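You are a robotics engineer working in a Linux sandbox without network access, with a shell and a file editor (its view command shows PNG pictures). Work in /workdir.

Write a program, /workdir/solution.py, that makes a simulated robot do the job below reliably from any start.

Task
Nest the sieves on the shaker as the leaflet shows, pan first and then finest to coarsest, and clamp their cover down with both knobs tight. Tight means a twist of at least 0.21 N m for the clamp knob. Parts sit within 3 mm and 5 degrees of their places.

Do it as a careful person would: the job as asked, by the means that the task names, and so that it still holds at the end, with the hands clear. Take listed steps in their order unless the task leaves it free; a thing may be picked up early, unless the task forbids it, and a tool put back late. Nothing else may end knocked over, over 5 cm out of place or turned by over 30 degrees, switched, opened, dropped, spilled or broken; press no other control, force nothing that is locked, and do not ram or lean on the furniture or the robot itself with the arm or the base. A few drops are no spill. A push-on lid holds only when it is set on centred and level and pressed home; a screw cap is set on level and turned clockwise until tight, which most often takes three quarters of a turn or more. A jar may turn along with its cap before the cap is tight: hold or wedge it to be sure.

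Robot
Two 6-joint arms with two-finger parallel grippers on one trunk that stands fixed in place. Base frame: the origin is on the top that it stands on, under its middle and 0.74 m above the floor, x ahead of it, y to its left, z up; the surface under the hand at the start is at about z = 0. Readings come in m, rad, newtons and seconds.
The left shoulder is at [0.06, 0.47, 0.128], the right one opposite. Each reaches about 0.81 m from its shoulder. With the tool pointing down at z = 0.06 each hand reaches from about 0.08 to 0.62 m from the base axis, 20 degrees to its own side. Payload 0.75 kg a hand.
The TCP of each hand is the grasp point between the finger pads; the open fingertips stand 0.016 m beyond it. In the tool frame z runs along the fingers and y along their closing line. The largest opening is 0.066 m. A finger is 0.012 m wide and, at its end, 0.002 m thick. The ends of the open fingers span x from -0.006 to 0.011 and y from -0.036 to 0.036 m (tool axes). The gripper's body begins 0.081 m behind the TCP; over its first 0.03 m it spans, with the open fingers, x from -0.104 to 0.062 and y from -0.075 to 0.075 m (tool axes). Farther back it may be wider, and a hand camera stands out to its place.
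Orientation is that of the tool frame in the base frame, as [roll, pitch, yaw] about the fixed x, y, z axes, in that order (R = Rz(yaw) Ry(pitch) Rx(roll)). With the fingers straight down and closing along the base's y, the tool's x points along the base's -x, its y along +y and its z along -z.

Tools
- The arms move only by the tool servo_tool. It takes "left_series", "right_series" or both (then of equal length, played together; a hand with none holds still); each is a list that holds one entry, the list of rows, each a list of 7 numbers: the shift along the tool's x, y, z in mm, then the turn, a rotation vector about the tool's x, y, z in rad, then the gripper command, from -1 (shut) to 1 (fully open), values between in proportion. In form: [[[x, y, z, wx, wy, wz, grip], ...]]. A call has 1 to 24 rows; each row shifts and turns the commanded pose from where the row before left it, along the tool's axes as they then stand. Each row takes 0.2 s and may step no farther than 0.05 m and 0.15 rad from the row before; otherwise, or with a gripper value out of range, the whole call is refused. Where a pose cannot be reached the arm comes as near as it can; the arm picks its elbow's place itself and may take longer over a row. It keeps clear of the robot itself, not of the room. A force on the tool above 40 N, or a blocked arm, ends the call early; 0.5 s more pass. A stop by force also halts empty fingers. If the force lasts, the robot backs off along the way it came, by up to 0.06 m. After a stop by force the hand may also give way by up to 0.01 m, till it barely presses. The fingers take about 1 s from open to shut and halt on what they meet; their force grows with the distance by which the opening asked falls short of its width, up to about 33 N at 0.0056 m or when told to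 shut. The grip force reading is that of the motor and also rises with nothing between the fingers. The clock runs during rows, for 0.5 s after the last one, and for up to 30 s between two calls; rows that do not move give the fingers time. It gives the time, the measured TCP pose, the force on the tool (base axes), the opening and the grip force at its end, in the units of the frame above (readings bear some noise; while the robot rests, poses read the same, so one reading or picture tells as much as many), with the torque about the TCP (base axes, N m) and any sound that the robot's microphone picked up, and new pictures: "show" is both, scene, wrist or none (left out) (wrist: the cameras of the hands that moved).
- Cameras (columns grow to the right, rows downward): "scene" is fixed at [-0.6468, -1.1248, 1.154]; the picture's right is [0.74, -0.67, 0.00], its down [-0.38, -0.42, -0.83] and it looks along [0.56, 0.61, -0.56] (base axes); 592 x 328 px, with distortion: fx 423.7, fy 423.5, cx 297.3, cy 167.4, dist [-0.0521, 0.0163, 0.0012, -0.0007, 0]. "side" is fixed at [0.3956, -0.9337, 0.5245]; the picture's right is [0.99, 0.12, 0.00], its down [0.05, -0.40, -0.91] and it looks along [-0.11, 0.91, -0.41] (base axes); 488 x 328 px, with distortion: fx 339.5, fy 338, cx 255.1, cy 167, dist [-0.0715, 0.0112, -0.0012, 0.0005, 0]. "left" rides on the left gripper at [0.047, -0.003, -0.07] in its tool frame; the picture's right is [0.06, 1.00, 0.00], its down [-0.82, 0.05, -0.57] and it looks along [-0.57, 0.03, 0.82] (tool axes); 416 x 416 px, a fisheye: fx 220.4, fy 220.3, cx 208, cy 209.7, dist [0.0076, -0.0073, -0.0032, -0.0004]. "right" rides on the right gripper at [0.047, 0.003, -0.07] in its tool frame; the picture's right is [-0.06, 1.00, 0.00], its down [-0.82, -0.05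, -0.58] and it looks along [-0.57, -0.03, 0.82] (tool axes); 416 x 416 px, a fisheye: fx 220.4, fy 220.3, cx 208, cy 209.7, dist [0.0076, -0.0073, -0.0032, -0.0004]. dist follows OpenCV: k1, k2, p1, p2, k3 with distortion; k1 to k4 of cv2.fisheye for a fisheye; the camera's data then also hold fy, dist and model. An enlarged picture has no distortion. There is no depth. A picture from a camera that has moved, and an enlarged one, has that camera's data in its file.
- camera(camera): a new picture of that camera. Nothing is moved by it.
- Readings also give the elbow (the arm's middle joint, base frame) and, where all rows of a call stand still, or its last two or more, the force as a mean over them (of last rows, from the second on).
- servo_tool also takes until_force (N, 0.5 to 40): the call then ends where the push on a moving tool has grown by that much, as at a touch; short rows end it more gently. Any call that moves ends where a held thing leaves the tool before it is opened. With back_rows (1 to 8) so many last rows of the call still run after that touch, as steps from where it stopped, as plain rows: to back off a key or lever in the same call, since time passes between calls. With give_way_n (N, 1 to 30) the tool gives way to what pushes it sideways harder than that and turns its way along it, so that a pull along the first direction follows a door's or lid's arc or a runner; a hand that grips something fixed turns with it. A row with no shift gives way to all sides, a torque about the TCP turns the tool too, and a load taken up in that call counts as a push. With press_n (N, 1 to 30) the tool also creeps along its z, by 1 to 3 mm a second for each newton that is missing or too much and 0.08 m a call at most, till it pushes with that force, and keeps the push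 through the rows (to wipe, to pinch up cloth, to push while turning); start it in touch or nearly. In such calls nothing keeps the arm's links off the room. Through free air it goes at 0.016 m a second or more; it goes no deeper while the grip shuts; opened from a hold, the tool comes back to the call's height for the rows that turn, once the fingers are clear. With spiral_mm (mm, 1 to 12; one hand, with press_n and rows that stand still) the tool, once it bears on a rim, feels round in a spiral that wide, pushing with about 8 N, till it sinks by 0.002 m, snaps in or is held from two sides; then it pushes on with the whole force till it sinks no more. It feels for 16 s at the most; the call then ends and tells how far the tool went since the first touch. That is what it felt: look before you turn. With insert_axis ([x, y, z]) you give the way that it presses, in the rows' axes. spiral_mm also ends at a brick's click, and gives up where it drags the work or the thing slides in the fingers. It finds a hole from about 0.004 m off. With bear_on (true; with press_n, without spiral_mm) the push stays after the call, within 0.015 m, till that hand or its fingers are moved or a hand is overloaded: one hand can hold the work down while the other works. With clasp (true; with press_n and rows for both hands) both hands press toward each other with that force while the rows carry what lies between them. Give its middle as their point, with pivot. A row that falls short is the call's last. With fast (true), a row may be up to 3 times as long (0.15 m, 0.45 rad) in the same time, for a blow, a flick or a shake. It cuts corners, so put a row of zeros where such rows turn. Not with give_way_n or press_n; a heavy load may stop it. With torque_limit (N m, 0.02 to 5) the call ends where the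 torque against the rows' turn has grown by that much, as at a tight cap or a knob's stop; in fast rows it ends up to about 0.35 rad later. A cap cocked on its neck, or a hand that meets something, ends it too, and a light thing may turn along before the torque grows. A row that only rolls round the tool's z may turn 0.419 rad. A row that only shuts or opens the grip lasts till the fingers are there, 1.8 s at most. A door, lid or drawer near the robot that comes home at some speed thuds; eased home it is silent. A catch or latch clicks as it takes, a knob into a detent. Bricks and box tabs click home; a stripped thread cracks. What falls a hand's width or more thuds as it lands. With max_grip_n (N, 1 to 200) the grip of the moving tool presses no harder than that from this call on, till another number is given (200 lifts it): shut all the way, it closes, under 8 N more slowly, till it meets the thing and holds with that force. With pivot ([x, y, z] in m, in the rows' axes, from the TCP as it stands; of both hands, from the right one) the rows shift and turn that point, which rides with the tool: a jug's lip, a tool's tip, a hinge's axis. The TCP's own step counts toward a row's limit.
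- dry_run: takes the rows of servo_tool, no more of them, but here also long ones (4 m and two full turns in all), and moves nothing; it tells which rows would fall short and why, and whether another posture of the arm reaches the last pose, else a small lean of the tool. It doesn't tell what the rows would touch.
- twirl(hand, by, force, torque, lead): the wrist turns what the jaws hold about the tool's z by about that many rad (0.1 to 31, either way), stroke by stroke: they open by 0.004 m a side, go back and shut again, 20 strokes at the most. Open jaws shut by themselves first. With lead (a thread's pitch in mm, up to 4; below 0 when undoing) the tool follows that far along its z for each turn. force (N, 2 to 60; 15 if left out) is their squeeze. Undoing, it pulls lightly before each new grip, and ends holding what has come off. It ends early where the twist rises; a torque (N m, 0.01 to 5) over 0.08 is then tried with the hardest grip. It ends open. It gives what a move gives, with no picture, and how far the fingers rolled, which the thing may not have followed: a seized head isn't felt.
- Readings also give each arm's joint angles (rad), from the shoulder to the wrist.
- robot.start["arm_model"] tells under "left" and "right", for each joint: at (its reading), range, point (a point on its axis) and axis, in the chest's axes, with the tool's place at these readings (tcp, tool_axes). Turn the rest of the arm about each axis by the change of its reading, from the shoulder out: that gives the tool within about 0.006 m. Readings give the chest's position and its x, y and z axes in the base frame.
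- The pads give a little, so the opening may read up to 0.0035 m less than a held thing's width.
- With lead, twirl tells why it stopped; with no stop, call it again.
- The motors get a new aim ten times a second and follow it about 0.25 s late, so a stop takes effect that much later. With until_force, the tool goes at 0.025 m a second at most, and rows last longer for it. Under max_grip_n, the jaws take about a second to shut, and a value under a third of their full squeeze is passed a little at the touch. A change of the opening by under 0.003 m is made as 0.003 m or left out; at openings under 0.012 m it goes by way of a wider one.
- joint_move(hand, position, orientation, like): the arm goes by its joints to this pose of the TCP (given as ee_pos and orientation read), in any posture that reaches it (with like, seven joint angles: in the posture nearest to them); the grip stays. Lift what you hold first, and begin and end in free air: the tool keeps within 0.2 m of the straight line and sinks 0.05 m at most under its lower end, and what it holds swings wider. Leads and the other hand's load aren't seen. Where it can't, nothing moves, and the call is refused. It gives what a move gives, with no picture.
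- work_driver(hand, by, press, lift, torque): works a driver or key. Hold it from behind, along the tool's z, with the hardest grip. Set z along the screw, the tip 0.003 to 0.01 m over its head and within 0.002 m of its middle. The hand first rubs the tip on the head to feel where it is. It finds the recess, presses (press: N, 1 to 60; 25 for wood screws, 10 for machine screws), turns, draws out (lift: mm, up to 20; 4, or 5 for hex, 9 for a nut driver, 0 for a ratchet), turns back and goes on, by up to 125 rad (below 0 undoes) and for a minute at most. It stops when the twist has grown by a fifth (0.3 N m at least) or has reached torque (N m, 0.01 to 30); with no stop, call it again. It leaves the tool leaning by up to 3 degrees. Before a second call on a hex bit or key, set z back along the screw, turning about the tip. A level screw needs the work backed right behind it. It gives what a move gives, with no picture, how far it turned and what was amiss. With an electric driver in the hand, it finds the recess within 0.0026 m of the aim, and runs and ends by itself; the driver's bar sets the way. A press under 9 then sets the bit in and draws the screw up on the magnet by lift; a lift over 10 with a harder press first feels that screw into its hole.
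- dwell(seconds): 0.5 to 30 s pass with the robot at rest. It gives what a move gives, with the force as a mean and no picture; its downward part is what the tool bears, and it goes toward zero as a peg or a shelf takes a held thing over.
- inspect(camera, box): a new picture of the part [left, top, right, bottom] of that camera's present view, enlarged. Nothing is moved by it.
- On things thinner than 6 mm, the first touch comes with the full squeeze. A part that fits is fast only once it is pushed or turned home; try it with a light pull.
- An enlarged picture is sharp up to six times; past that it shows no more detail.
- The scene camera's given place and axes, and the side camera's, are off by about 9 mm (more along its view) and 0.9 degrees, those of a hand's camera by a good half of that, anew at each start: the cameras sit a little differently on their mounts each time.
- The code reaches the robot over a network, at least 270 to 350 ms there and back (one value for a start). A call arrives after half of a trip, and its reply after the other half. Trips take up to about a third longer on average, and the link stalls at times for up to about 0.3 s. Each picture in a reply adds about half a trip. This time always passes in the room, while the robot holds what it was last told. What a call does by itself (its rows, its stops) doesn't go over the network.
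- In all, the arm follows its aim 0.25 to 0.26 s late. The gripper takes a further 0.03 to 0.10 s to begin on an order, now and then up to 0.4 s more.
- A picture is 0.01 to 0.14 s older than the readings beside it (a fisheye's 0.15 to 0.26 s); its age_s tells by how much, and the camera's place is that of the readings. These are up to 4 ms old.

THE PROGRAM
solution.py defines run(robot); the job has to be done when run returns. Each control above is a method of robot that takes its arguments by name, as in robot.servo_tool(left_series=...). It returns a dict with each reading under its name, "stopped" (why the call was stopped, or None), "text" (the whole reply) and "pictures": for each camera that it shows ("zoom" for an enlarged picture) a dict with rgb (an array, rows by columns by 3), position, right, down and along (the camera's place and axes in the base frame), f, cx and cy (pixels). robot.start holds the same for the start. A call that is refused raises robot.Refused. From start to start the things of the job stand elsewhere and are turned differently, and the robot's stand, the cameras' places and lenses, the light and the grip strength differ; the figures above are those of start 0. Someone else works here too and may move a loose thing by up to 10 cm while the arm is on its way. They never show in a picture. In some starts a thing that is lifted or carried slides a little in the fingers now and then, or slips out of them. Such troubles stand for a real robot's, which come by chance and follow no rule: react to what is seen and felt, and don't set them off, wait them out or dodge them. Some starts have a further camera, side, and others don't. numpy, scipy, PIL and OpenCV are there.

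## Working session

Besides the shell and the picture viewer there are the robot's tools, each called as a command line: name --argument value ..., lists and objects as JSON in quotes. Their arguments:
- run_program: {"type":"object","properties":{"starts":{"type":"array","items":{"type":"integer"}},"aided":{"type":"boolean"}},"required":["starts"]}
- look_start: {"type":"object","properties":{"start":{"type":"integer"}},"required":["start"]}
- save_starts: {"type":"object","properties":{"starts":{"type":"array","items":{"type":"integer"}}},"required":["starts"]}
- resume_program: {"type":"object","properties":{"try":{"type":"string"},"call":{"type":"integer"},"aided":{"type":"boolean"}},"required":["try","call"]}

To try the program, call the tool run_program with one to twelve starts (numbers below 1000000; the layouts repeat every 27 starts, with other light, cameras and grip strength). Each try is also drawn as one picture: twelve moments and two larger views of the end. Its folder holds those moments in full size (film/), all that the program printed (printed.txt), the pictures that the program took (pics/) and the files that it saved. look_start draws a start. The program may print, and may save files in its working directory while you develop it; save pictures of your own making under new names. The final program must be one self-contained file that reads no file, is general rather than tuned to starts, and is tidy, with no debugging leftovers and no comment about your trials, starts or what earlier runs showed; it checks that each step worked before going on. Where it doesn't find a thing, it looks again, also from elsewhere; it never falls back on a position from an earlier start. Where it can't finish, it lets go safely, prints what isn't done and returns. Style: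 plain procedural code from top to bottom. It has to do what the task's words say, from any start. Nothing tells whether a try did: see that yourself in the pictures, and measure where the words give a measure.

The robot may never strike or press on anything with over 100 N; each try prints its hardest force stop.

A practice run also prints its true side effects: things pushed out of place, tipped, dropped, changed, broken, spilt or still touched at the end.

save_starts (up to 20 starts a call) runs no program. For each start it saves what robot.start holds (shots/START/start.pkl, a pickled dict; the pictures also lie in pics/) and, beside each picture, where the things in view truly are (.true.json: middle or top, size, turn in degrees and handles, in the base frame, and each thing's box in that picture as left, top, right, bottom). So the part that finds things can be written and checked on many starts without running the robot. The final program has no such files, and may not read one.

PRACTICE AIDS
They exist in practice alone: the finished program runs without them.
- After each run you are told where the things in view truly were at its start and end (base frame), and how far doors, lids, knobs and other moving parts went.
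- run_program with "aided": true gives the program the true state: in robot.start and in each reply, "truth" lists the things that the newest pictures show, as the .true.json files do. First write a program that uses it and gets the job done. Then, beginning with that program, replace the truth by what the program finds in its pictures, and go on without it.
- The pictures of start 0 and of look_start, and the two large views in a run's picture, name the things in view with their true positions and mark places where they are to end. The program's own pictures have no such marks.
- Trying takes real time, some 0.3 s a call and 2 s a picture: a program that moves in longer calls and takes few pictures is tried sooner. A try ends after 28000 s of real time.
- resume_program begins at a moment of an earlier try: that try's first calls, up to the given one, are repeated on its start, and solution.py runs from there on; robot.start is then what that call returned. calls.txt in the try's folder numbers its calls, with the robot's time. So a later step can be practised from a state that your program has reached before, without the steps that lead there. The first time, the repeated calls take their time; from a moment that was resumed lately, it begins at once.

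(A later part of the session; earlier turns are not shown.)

```bash
cd /workdir && cat b.sh && wc -l src/*.py dev/rec.py dev/full.py && cat src/a_kin.py src/b_pic.py
```

```text
#!/bin/bash
cd /workdir; cat src/*.py dev/rec.py dev/$1.py > solution.py; python -m py_compile solution.py
   95 src/a_kin.py
   77 src/b_pic.py
  122 src/c_find.py
  229 src/d_fit.py
  173 src/e_room.py
  322 src/f_move.py
  289 src/g_carry.py
  370 src/h_job.py
   67 dev/rec.py
    2 dev/full.py
 1746 total
"""Nest the sieves on the shaker, put on cover and clamp bar, and tighten both knobs."""
from types import SimpleNamespace

import cv2
import numpy as np
from scipy.optimize import least_squares
from scipy.sparse.csgraph import dijkstra
from scipy.spatial.transform import Rotation

# ---------------------------------------------------------------- geometry

UP = np.array([0.0, 0.0, 1.0])
HANDS = ("right", "left")
SIDE = {"right": -1, "left": 1}
SHOULDER = {h: np.array([0.06, 0.47 * SIDE[h], 0.128]) for h in HANDS}
UPPER_ARM, FOREARM, HAND, BEND = 0.30585, 0.3, 0.1997, 0.19596
# The useful range of the right arm's joints; the left arm's is its mirror image.
Q_MIN = np.array([-1.3, -0.85, 0.48, -2.92, 0.28, -2.92])
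Q_MAX = np.array([1.338, 1.205, 2.9, 2.92, 2.17, 2.92])


class Trouble(Exception):
    """A step that could not be done."""


def rot(v):
    return cv2.Rodrigues(np.asarray(v, float))[0]


def rotvec(R):
    return Rotation.from_matrix(R).as_rotvec()


def rz(a):
    R = np.zeros(np.shape(a) + (3, 3))
    R[..., 0, 0] = R[..., 1, 1] = np.cos(a)
    R[..., 1, 0], R[..., 0, 1], R[..., 2, 2] = np.sin(a), -np.sin(a), 1
    return R


def ry(a):
    return rz(a)[..., [1, 2, 0], :][..., [1, 2, 0]]


def unit(v):
    return v / (np.linalg.norm(v, axis=-1, keepdims=True) + 1e-12)


def wrap(a):
    return (a + np.pi) % (2 * np.pi) - np.pi


def heading(v):
    return np.arctan2(v[..., 1], v[..., 0])


def leaning(yaw, tilt):
    """Tool axes with the fingers down, swung forward by tilt along yaw; they close level."""
    return rz(yaw) @ ry(np.pi - tilt)


def chain(hand, q):
    """Elbow, wrist and tool axes at these joint angles (one set or many)."""
    q = np.moveaxis(q, -1, 0)
    elbow = SHOULDER[hand] + (rz(q[0]) @ ry(q[1] + BEND))[..., 2] * UPPER_ARM
    fore = rz(q[0]) @ ry(q[1] + q[2])
    return elbow, elbow + fore[..., 2] * FOREARM, fore @ rz(q[3]) @ ry(q[4]) @ rz(q[5])


def forward(hand, q):
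    _, wrist, R = chain(hand, q)
    return wrist + R[..., 2] * HAND, R


def inverse(hand, p, R):
    w = p - R[..., 2] * HAND - SHOULDER[hand]
    c = np.clip(((w * w).sum(-1) - UPPER_ARM ** 2 - FOREARM ** 2) / (2 * UPPER_ARM * FOREARM), -1, 1)
    bend, waist = np.arccos(c), heading(w)
    lift = (np.arctan2(np.hypot(w[..., 0], w[..., 1]), w[..., 2])
            - np.arctan2(FOREARM * np.sin(bend), UPPER_ARM + FOREARM * c))
    M = np.swapaxes(rz(waist) @ ry(lift + bend), -1, -2) @ R
    return np.stack([waist, lift - BEND, bend + BEND, heading(M[..., 2]), np.arccos(np.clip(M[..., 2, 2], -1, 1)),
                     np.arctan2(M[..., 2, 1], -M[..., 2, 0])], -1)


def mirrored(hand, q):
    return q * [-SIDE[hand], 1, 1, -SIDE[hand], 1, -SIDE[hand]]


def slack(hand, q):
    """How far the nearest joint is from the end of its useful range."""
    q = mirrored(hand, q)
    return np.minimum(q - Q_MIN, Q_MAX - q).min(-1)


# ---------------------------------------------------------------- pictures

# Direction of each colour in the plane (red - green, blue - green), and the least saturation that counts.
HUE = {"blue": (-0.32, 0.95, 0.24), "green": (-0.92, -0.39, 0.04), "yellow": (0.2, -0.98, 0.12),
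       "orange": (0.8, -0.6, 0.04), "red": (1.0, -0.03, 0.05), "bar": (-0.32, 0.95, 0.4)}


def camera_axes(picture):
    U, _, V = np.linalg.svd(np.array([picture["right"], picture["down"], picture["along"]]).T)
    return U @ V


def read_pose(reply, hand):
    turn = Rotation.from_euler("xyz", reply[hand + "_orientation"])
    return np.array(reply[hand + "_ee_pos"]), turn.as_matrix()


def camera_mount(start, hand):
    """The given place and axes of a hand's camera in its tool frame."""
    p, R = read_pose(start, hand)
    picture = start["pictures"][hand]
    return R.T @ (picture["position"] - p), R.T @ camera_axes(picture)


def make_view(hand, mount, picture):
    """A picture together with the joint readings at which it was taken."""
    R = camera_axes(picture) @ mount[1].T
    return dict(picture, hand=hand, mount=mount, wide=picture.get("model") == "fisheye",
                q=inverse(hand, picture["position"] - R @ mount[0], R))


def eye(view, errors):
    """True place and axes of a view's camera. errors: six joint offsets, mount shift, mount turn."""
    p, R = forward(view["hand"], view["q"] + errors[:6])
    return p + R @ (view["mount"][0] + errors[6:9]), R @ rot(errors[9:]) @ view["mount"][1]


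def lens(view, c):
    """Pixels of points given in the camera's axes."""
    if view["wide"]:
        r = np.hypot(c[..., 0], c[..., 1]) + 1e-12
        a = np.arctan2(r, c[..., 2])
        xy = c[..., :2] * (a * np.polyval([*view["dist"][::-1], 1], np.minimum(a * a, 1.7)) / r)[..., None]
    else:
        xy = c[..., :2] / np.maximum(c[..., 2:], 1e-3)
    return xy * [view["f"], view.get("fy", view["f"])] + [view["cx"], view["cy"]]


def sample(image, pixels):
    """Image values at pixels given as an array of rows by columns by 2; zero outside."""
    return cv2.remap(image, np.clip(pixels, -9, 9999).astype(np.float32), None, cv2.INTER_LINEAR)


def table_tint(views):
    """The colour of the table top, which fills most of these views."""
    rgb = np.concatenate([v["rgb"][30:160:3, 90:330:3].reshape(-1, 3) for v in views]).astype(np.float32) + 1
    rgb = rgb[rgb.mean(1) > 0.7 * np.median(rgb.mean(1))]
    return np.median(rgb / rgb.mean(1, keepdims=True), 0)


def develop(view, tint):
    """Add brightness and two colour channels, and a mask of what the dark robot does not cover."""
    rgb = cv2.GaussianBlur(view["rgb"].astype(np.float32), (0, 0), 0.6) / tint
    grey = rgb.mean(2)
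    level = np.percentile(grey, 75)
    scale = 0.7 * cv2.GaussianBlur(grey, (0, 0), 25) + 0.4 * level + 3
    view["F"] = np.dstack([grey, rgb[..., 0] - rgb[..., 1], rgb[..., 2] - rgb[..., 1]]) / scale[..., None]
    dark = (cv2.GaussianBlur(rgb, (0, 0), 1).max(2) < 0.45 * level) & (np.ptp(rgb, axis=2) < 0.2 * level)
    dark = cv2.morphologyEx(dark.astype(np.uint8), cv2.MORPH_OPEN, np.ones((5, 5), np.uint8))
    labels = cv2.connectedComponents(dark)[1]
    border = np.concatenate([labels[0], labels[-1], labels[:, 0], labels[:, -1]])
    robot = np.isin(labels, border[border > 0]).astype(np.uint8)
    robot[[0, -1]] = robot[:, [0, -1]] = 1
    view["open"] = 1 - cv2.dilate(robot, np.ones((7, 7), np.uint8)).astype(np.float32)
    return view
```

```bash
cd /workdir && cat src/c_find.py src/d_fit.py
```

```text
# ---------------------------------------------------------------- finding things

SIEVES = ("blue", "green", "yellow", "orange", "red")
CELL = 0.003
GRID = np.stack(np.meshgrid(np.arange(-0.12, 0.78, CELL), np.arange(-0.63, 0.69, CELL), [0.0], indexing="ij"),
                -1)[:, :, 0].astype(np.float32)
KERNEL_X, KERNEL_Y = np.mgrid[-40:41, -40:41] * CELL
KERNEL_R = np.hypot(KERNEL_X, KERNEL_Y)


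def overhead(view, errors, z):
    """A view mapped onto the level plane at height z, and how well it shows each cell."""
    place, axes = eye(view, errors)
    ray = GRID + (z * UP - place).astype(np.float32)
    pixels = lens(view, ray @ axes.astype(np.float32))
    far = np.linalg.norm(ray, axis=2)
    good = np.clip((0.75 - far) / 0.15, 0, 1) * np.clip((-ray[..., 2] / far - 0.3) / 0.15, 0, 1)
    return sample(view["F"], pixels), sample(view["open"], pixels) * good


def hue_match(F, name):
    a, b, floor = HUE[name]
    toward, aside = F[..., 1] * a + F[..., 2] * b, np.abs(F[..., 1] * b - F[..., 2] * a)
    return np.clip(((toward - (2.6 if name in ("orange", "red") else 1) * aside) / (F[..., 0] + 0.2) - floor) / 0.15, 0, 1)


def edge_directions(F):
    """Edge directions as unit vectors of the doubled angle, shortened where the edge is faint."""
    gx, gy = cv2.Sobel(F, -1, 0, 1) / 8, cv2.Sobel(F, -1, 1, 0) / 8
    return np.dstack([(gx * gx - gy * gy).sum(2), 2 * (gx * gy).sum(2)]) / ((gx * gx + gy * gy).sum(2) + 4e-4)[..., None]


def blend(layers, channel):
    total = sum(np.atleast_3d(channel(F)) * weight[..., None] for F, weight in layers)
    return np.squeeze(total / (sum(weight for _, weight in layers) + 0.2)[..., None]).astype(np.float32)


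def mean_over(image, region, weights=1.0):
    return cv2.filter2D(image, -1, (region * weights / region.sum()).astype(np.float32), borderType=cv2.BORDER_CONSTANT)


def band(inner, outer):
    return (KERNEL_R >= inner) & (KERNEL_R < outer)


def circle_match(layers, radius):
    directions, a = blend(layers, edge_directions), 2 * np.arctan2(KERNEL_Y, KERNEL_X)
    ring = band(radius - 0.004, radius + 0.004)
    return mean_over(directions[..., 0], ring, np.cos(a)) + mean_over(directions[..., 1], ring, np.sin(a))


def darkness(F):
    return np.clip((0.5 - F[..., 0] - np.hypot(F[..., 1], F[..., 2]) / 2) / 0.2, 0, 1)


def chart(layers, kind):
    """For each cell, how much the layers look as if a thing of this kind stood there."""
    if kind in SIEVES:
        image = blend(layers, lambda F: hue_match(F, kind))
        halves = [mean_over(image, band(0.042, 0.056) & half) for half in
                  (KERNEL_X > 0, KERNEL_X < 0, KERNEL_Y > 0, KERNEL_Y < 0)]
        return (np.mean(halves, 0) + np.min(halves, 0)) / 2 - mean_over(image, band(0, 0.03) | band(0.068, 0.078))
    if kind == "bar":
        image, best = blend(layers, lambda F: hue_match(F, kind)), 0
        for a in np.arange(0, np.pi, np.pi / 16):
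            along = np.abs(KERNEL_X * np.cos(a) + KERNEL_Y * np.sin(a))
            across = np.abs(KERNEL_Y * np.cos(a) - KERNEL_X * np.sin(a))
            inside = (along < 0.096) & (across < 0.018)
            around = (along < 0.118) & (across < 0.04) & ~inside
            best = np.maximum(best, mean_over(image, inside | around, np.where(inside, 2.7, -1.3)))
        return best
    if kind == "knob":
        image = blend(layers, darkness)
        return mean_over(image, band(0, 0.015)) - mean_over(image, band(0.023, 0.035))
    if kind == "shaker":
        return circle_match(layers, 0.0505)
    knob = np.clip(mean_over(blend(layers, darkness), band(0, 0.01)) / 0.4, 0, 1)
    return circle_match(layers, 0.0495) * (knob if kind == "cover" else 1 - knob)


CHART_HEIGHT = {"bar": 0.008, "cover": 0.008, "knob": 0.014, "pan": 0.029, "shaker": 0.071}


def peaks(score, count, apart=0.02):
    """The highest cells of a chart, best first, with their values."""
    found, score = [], score.copy()
    for _ in range(count):
        cell = np.unravel_index(score.argmax(), score.shape)
        found.append((GRID[cell].astype(float), score[cell]))
        score[np.linalg.norm(GRID - GRID[cell], axis=2) < apart] = -1
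    return found


ERROR_SPREAD = np.array([0.05] * 6 + [0.006] * 3 + [0.009] * 3)


def rough_errors(views):
    """First estimate of both arms' errors, from the middles of the coloured things in single views."""
    names, marks = SIEVES + ("bar",), []
    for view in views:
        layers = [overhead(view, np.zeros(12), 0.018)]
        place, axes = eye(view, np.zeros(12))
        for k, name in enumerate(names):
            spot, value = peaks(chart(layers, name), 1)[0]
            if value > (0.5 if name == "bar" else 0.12):
                marks.append((view, k, spot, lens(view, (spot + 0.018 * UP - place) @ axes)))
    spots = [np.median([m[2][:2] for m in marks if m[1] == k] or [(0, 0)], 0) for k in range(len(names))]

    def misfit(x):
        out = [x[:24] / np.tile(ERROR_SPREAD, 2) * 0.5]
        for view, k, _, pixel in marks:
            place, axes = eye(view, x[:24].reshape(2, 12)[HANDS.index(view["hand"])])
            point = np.append(x[24:].reshape(-1, 2)[k], 0.008 if names[k] == "bar" else 0.018)
            out.append((lens(view, (point - place) @ axes) - pixel) / 3)
        return np.concatenate(out)

    x = np.concatenate([np.zeros(24), *spots])
    for loss in ("soft_l1", "cauchy"):
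        x = least_squares(misfit, x, loss=loss, x_scale=0.02, max_nfev=25).x
    return dict(zip(HANDS, x[:24].reshape(2, 12)))


# ---------------------------------------------------------------- fitting edges

PLAIN, COLOUR, DARK = 0, 1, 2
# Circular edges in mm: radius, height, what marks the edge, the way to the marked side (outward, upward),
# and the range in which it shows, as the cosine between the outward direction and the way to the camera.
CIRCLES = {
    "sieve": [(51.0, 30.0, PLAIN, (1, 0), -1, 0.03), (47.1, 26.6, COLOUR, (0, -1), -1, -0.08),
              (47.0, 29.0, PLAIN, (1, 0), 0.1, 1), (50.3, 26.7, COLOUR, (0, -1), 0.2, 1),
              (50.3, 11.9, COLOUR, (0, 1), 0.2, 1), (46.7, 11.5, COLOUR, (0, 1), -0.85, -0.15),
              (50.4, 7.0, PLAIN, (1, 0), 0.2, 1)],
    "pan": [(50.9, 30.1, PLAIN, (1, 0), -1, 0.03), (47.7, 30.3, PLAIN, (1, 0), 0.1, 1),
            (46.8, 29.2, PLAIN, (1, 0), -1, -0.1), (50.8, 8.1, PLAIN, (1, 0), 0.1, 1)],
    "cover": [(51.0, 8.8, PLAIN, (1, 0), -1, 0), (50.9, 5.1, PLAIN, (1, 0), 0.05, 1),
              (8.9, 9.4, DARK, (-1, 0), 0.1, 1), (8.8, 25.8, DARK, (-1, 0), -1, -0.05)],
    "knob": [(14.2, 8.0, DARK, (-1, 0), 0, 1), (14.3, 19.4, DARK, (-1, 0), -1, 0)],
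    "near knob": [(14.6, 7.7, DARK, (-1, 0), 0.2, 1), (12.9, 21.0, DARK, (-1, 0), -1, -0.2),
                  (4.2, 21.0, DARK, (-1, 0), -1, 1), (8.3, 0.0, PLAIN, (1, 0), 0.5, 1)],
    "shaker": [(54.0, 73.0, PLAIN, (1, 0), -1, 0), (47.0, 73.0, PLAIN, (1, 0), -1, 1),
               (54.0, 65.0, PLAIN, (1, 0), 0.2, 1)],
    "bar": [],
}
ROD_APART, ROD_RADIUS, ROD_TOP = 0.08, 0.004, 0.24
# Half length, half width, bottom and top.
SLABS = {"bar": (0.0957, 0.018, 0.0, 0.012), "shaker": (0.062, 0.094, 0.055, 0.065)}


def kind_of(name):
    return "sieve" if name in SIEVES else name.split()[0]


def lean(thing):
    return np.linalg.norm(thing["R"][:2, 2])


def outline(name, camera):
    """Edge points of a thing that show from a camera place, all in the thing's own axes.

    Each row holds the point, the edge's direction, the way to the marked side and the mark."""
    kind, rows = kind_of(name), []

    def add(points, tangents, toward, mark):
        edge = np.hstack([points, np.broadcast_to(tangents, points.shape), np.broadcast_to(toward, points.shape),
                          np.full((len(points), 1), mark)])
        if kind == "bar":
            swept = np.cumsum(np.linalg.norm(np.diff(unit(points - camera), axis=0), axis=1))
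            edge = edge[np.unique(swept // 0.02, return_index=True)[1]]
        rows.append(edge)

    def circle(radius, middle, mark, toward, low, high):
        a = np.linspace(0, 2 * np.pi, 60 if radius > 0.02 else 30, endpoint=False)
        out = np.stack([np.cos(a), np.sin(a), 0 * a], 1)
        ray = camera - middle - out * radius
        facing = (unit(ray) * out).sum(1)
        shown = (facing >= low) & (facing <= high)
        if kind == "sieve" and high < 0:
            at_rim = out * radius + ray * (0.03 - middle[2]) / ray[:, 2:].clip(1e-4)
            shown &= np.hypot(at_rim[:, 0], at_rim[:, 1]) < 0.0468
        out = out[shown]
        add(middle + out * radius, np.cross(UP, out), out * toward[0] + UP * toward[1], mark)

    for radius, z, *rest in CIRCLES["near knob" if kind == "knob" and np.linalg.norm(camera) < 0.125 else kind]:
        circle(radius / 1000, UP * z / 1000, *rest)
    if kind in SLABS:
        *half, bottom, top = SLABS[kind]
        for axis, sign in ((0, 1), (0, -1), (1, 1), (1, -1)):
            out, length = np.eye(3)[axis] * sign, half[1 - axis]
            count = int(length * (600 if kind == "bar" else 200)) + 5
            edge = out * half[axis] + np.outer(np.linspace(-0.9, 0.9, count) * length, np.cross(UP, out))
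            near = camera @ out > half[axis]
            add(edge + UP * top, np.cross(UP, out), -out, PLAIN if near or kind == "shaker" else COLOUR)
            if near and kind == "bar":
                add(edge + UP * bottom, np.cross(UP, out), UP, COLOUR)
    if kind == "bar":
        for x, radius in ((-ROD_APART, 0.0047), (0, 0.0113), (ROD_APART, 0.0047)):
            circle(radius, np.array([x, 0, 0.012]), PLAIN, (1, 0), -1, 1)
    if kind == "shaker":
        for y in (-ROD_APART, ROD_APART):
            foot = np.array([0, y, 0])
            for side in np.outer((1, -1), unit(np.cross(UP, camera - foot))):
                add(foot + side * ROD_RADIUS + np.outer(np.linspace(0.08, ROD_TOP - 0.006, 20), UP), UP, side, PLAIN)
    return np.vstack(rows)


def measure(view, place, axes, thing, window):
    """Compare a thing's outline with the edges within about window pixels of it in a view.

    Gives the outline's points, each one's pixel motion per metre, how far off the edge lies,
    how clear that edge is, and whether the point is in sight."""
    rows = outline(thing["name"], thing["R"].T @ (place - thing["p"]))
    points, to_camera = rows[:, :3] @ thing["R"].T + thing["p"], thing["R"].T @ axes
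    c = (points - place) @ axes
    pixels = lens(view, c)
    motion = np.stack([(lens(view, c + step) - pixels) / 1e-5 for step in np.eye(3) * 1e-5], 2)
    tangent = unit((motion @ (rows[:, 3:6] @ to_camera)[..., None])[..., 0])
    normal = tangent[:, ::-1] * [-1, 1]
    slope = (normal[:, None] @ motion)[:, 0]
    sign = np.where((slope * (rows[:, 6:9] @ to_camera)).sum(1) < 0, -1, 1)[:, None]
    normal, slope = normal * sign, slope * sign @ axes.T
    steps = np.arange(-np.ceil(2 * window) - 1, np.ceil(2 * window) + 1.1, 0.5)
    line = pixels[:, None] + normal[:, None] * steps[:, None]
    F = sum(sample(view["F"], line + tangent[:, None] * k) for k in (-1.2, 0, 1.2)) / 3
    change, mark = F[:, 2:] - F[:, :-2], rows[:, 9:]
    a, b, _ = HUE.get(thing["name"], (0, 0, 0))
    strength = np.where(mark == PLAIN, np.linalg.norm(change, axis=2),
                        np.where(mark == DARK, -change[..., 0], 1.5 * change[..., 1:] @ [a, b])).clip(0)
    before, at, after, steps = strength[:, :-2], strength[:, 1:-1], strength[:, 2:], steps[2:-2]
    merit = ((at >= before) & (at > after)) * np.sqrt(at) * np.exp(-0.5 * (steps / window) ** 2)
    best = np.arange(len(rows)), merit.argmax(1)
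    before, at, after = before[best], at[best], after[best]
    off = steps[best[1]] + 0.25 * np.clip((before - after) / np.minimum(before - 2 * at + after, -1e-9), -1, 1)
    in_sight = (sample(view["open"], pixels[None])[0] > 0.99) & (c[:, 2] > 0.01)
    return points, slope, off, at ** 2 / (at ** 2 + 0.03 ** 2) * (merit[best] > 0) * in_sight, in_sight


def shows(view, place, axes, thing):
    c = (thing["p"] + 0.02 * UP - place) @ axes
    far = np.linalg.norm(c)
    return c[2] > 0 and far < 0.6 and np.abs(lens(view, c) - view["cx"]).max() < view["cx"] + view["f"] * 0.12 / far


def window_for(view, window):
    return window if view["wide"] else max(window * view["f"] / 315, 1.2)


def weigh(view, off, clear, window):
    return clear / (1 + (off / window) ** 2) ** 2 * 0.3 * min(1, 600 / view["f"])


# How far a pose may be off its guess: each column is a likely shift and turn.
ON_TABLE = np.diag([0.02, 0.02, 1e-6, 1e-6, 1e-6, 0.3])


def calibrate(views, things, errors, windows):
    """Fit both arms' errors, and the places of things standing on the table, to the edges in the views."""
    size = 24 + 6 * len(things)
    spread = np.concatenate([ERROR_SPREAD, ERROR_SPREAD, np.tile(np.diag(ON_TABLE), len(things))])
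    for window in windows:
        H, g = np.diag(spread ** -2.0), np.zeros(size)
        g[:24] = -np.concatenate([errors[h] for h in HANDS]) / spread[:24] ** 2
        for view in views:
            x, first, wide = errors[view["hand"]], 12 * HANDS.index(view["hand"]), window_for(view, window)
            place, axes = eye(view, x)
            moved = [eye(view, x + step) for step in np.eye(12) * 1e-6]
            effect = np.array([[*(p - place), *rotvec(A @ axes.T)] for p, A in moved]).T / 1e-6
            for k, thing in enumerate(things):
                if shows(view, place, axes, thing):
                    points, slope, off, clear, _ = measure(view, place, axes, thing, wide)
                    J = np.zeros((len(off), size))
                    J[:, first:first + 12] = -np.hstack([slope, np.cross(points - place, slope)]) @ effect
                    J[:, 24 + 6 * k:30 + 6 * k] = np.hstack([slope, np.cross(points - thing["p"], slope)])
                    weighted = J.T * weigh(view, off, clear, wide)
                    H, g = H + weighted @ J, g + weighted @ off
        step = np.linalg.solve(H, g)
        for k, hand in enumerate(HANDS):
            errors[hand] = errors[hand] + step[12 * k:12 * k + 12]
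        for thing, move in zip(things, step[24:].reshape(-1, 6)):
            thing.update(p=thing["p"] + move[:3], R=rot(move[3:]) @ thing["R"])


def fit(views, errors, guess, windows, spread=ON_TABLE):
    """Fit one thing's pose to the views. spread tells how far shift and turn may be off the guess.

    The result also tells how many outline points were in sight and which share of them lay on an edge."""
    thing, moved, prior = dict(guess), np.zeros(6), np.linalg.inv(spread @ spread.T)
    eyes = [(view, *eye(view, errors[view["hand"]])) for view in views]
    for window in windows:
        H, g, hits, count = prior, -prior @ moved, 0, 0
        for view, place, axes in eyes:
            if shows(view, place, axes, thing):
                wide = window_for(view, window)
                points, slope, off, clear, in_sight = measure(view, place, axes, thing, wide)
                J = np.hstack([slope, np.cross(points - thing["p"], slope)])
                weighted = J.T * weigh(view, off, clear, wide)
                H, g = H + weighted @ J, g + weighted @ off
                hits, count = hits + clear @ np.exp(-0.5 * (off / (0.7 * wide)) ** 2), count + in_sight.sum()
        step = np.linalg.solve(H, g)
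        moved += step
        thing.update(p=thing["p"] + step[:3], R=rot(step[3:]) @ thing["R"], match=hits / (count + 5), count=count)
    return thing


def refit(views, errors, guess, spread, starts=18):
    """The best of several fits that begin at the guess and round it."""
    steps = np.random.default_rng(0).normal(size=(starts, 6)) @ spread.T * (np.arange(starts) > 0)[:, None]
    tries = [fit(views[:1], errors, dict(guess, p=guess["p"] + step[:3], R=rot(step[3:]) @ guess["R"]),
                 [14, 9, 6, 4, 3, 2][k % 3:], spread) for k, step in enumerate(steps)]
    return fit(views, errors, max(tries, key=lambda t: t["match"]), [3, 2, 2, 1.7], spread)


def hidden_by(view, errors, thing):
    """A copy of a view in which the part that a thing covers does not count."""
    place, axes = eye(view, errors[view["hand"]])
    points = outline(thing["name"], thing["R"].T @ (place - thing["p"]))[:, :3]
    points = np.vstack([points, points * [0.92, 0.92, 0]]) @ thing["R"].T + thing["p"]
    hull = cv2.convexHull(lens(view, (points - place) @ axes).clip(-2000, 2000).astype(np.int32))
    return dict(view, open=cv2.erode(cv2.fillConvexPoly(view["open"].copy(), hull, 0), np.ones((7, 7), np.uint8)))


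def unmasked(view):
    """A copy of a view in which dark things that touch the fingers count."""
    return dict(view, open=np.pad(np.ones_like(view["open"][4:-4, 4:-4]), 4))


def search(views, errors, name, free):
    """The best match for a thing on the table, among the cells marked free."""
    kind = name if name in SIEVES else kind_of(name)
    layers = [overhead(view, errors[view["hand"]], CHART_HEIGHT.get(kind, 0.019)) for view in views]
    found = []
    for spot, value in peaks(chart(layers, kind) * free, 3):
        turns = {"bar": np.arange(0, np.pi, 0.1), "shaker": np.arange(-0.7, 0.71, 0.05)}.get(kind, [0])
        tries = [fit(views, errors, dict(name=name, p=spot, R=rz(a)), [2.5]) for a in turns]
        thing = fit(views, errors, max(tries, key=lambda t: t["match"]), [3, 2.5, 2, 1.5, 1.2, 1.2])
        found.append(dict(thing, likeness=value))
    return max(found, key=lambda t: t["match"] * max(t["likeness"], 0) ** 0.5)


def uncovered(things):
    """The cells of the table that none of these things stands on."""
    free = np.ones(GRID.shape[:2], bool)
    for thing in things:
        local = np.abs((GRID - thing["p"]) @ thing["R"])
        if thing["name"] in SLABS:
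            half = (0.1, 0.022) if thing["name"] == "bar" else (0.08, 0.11)
            free &= (local[..., :2] > half).any(2)
        else:
            free &= np.hypot(local[..., 0], local[..., 1]) > (0.025 if kind_of(thing["name"]) == "knob" else 0.06)
    return free
```

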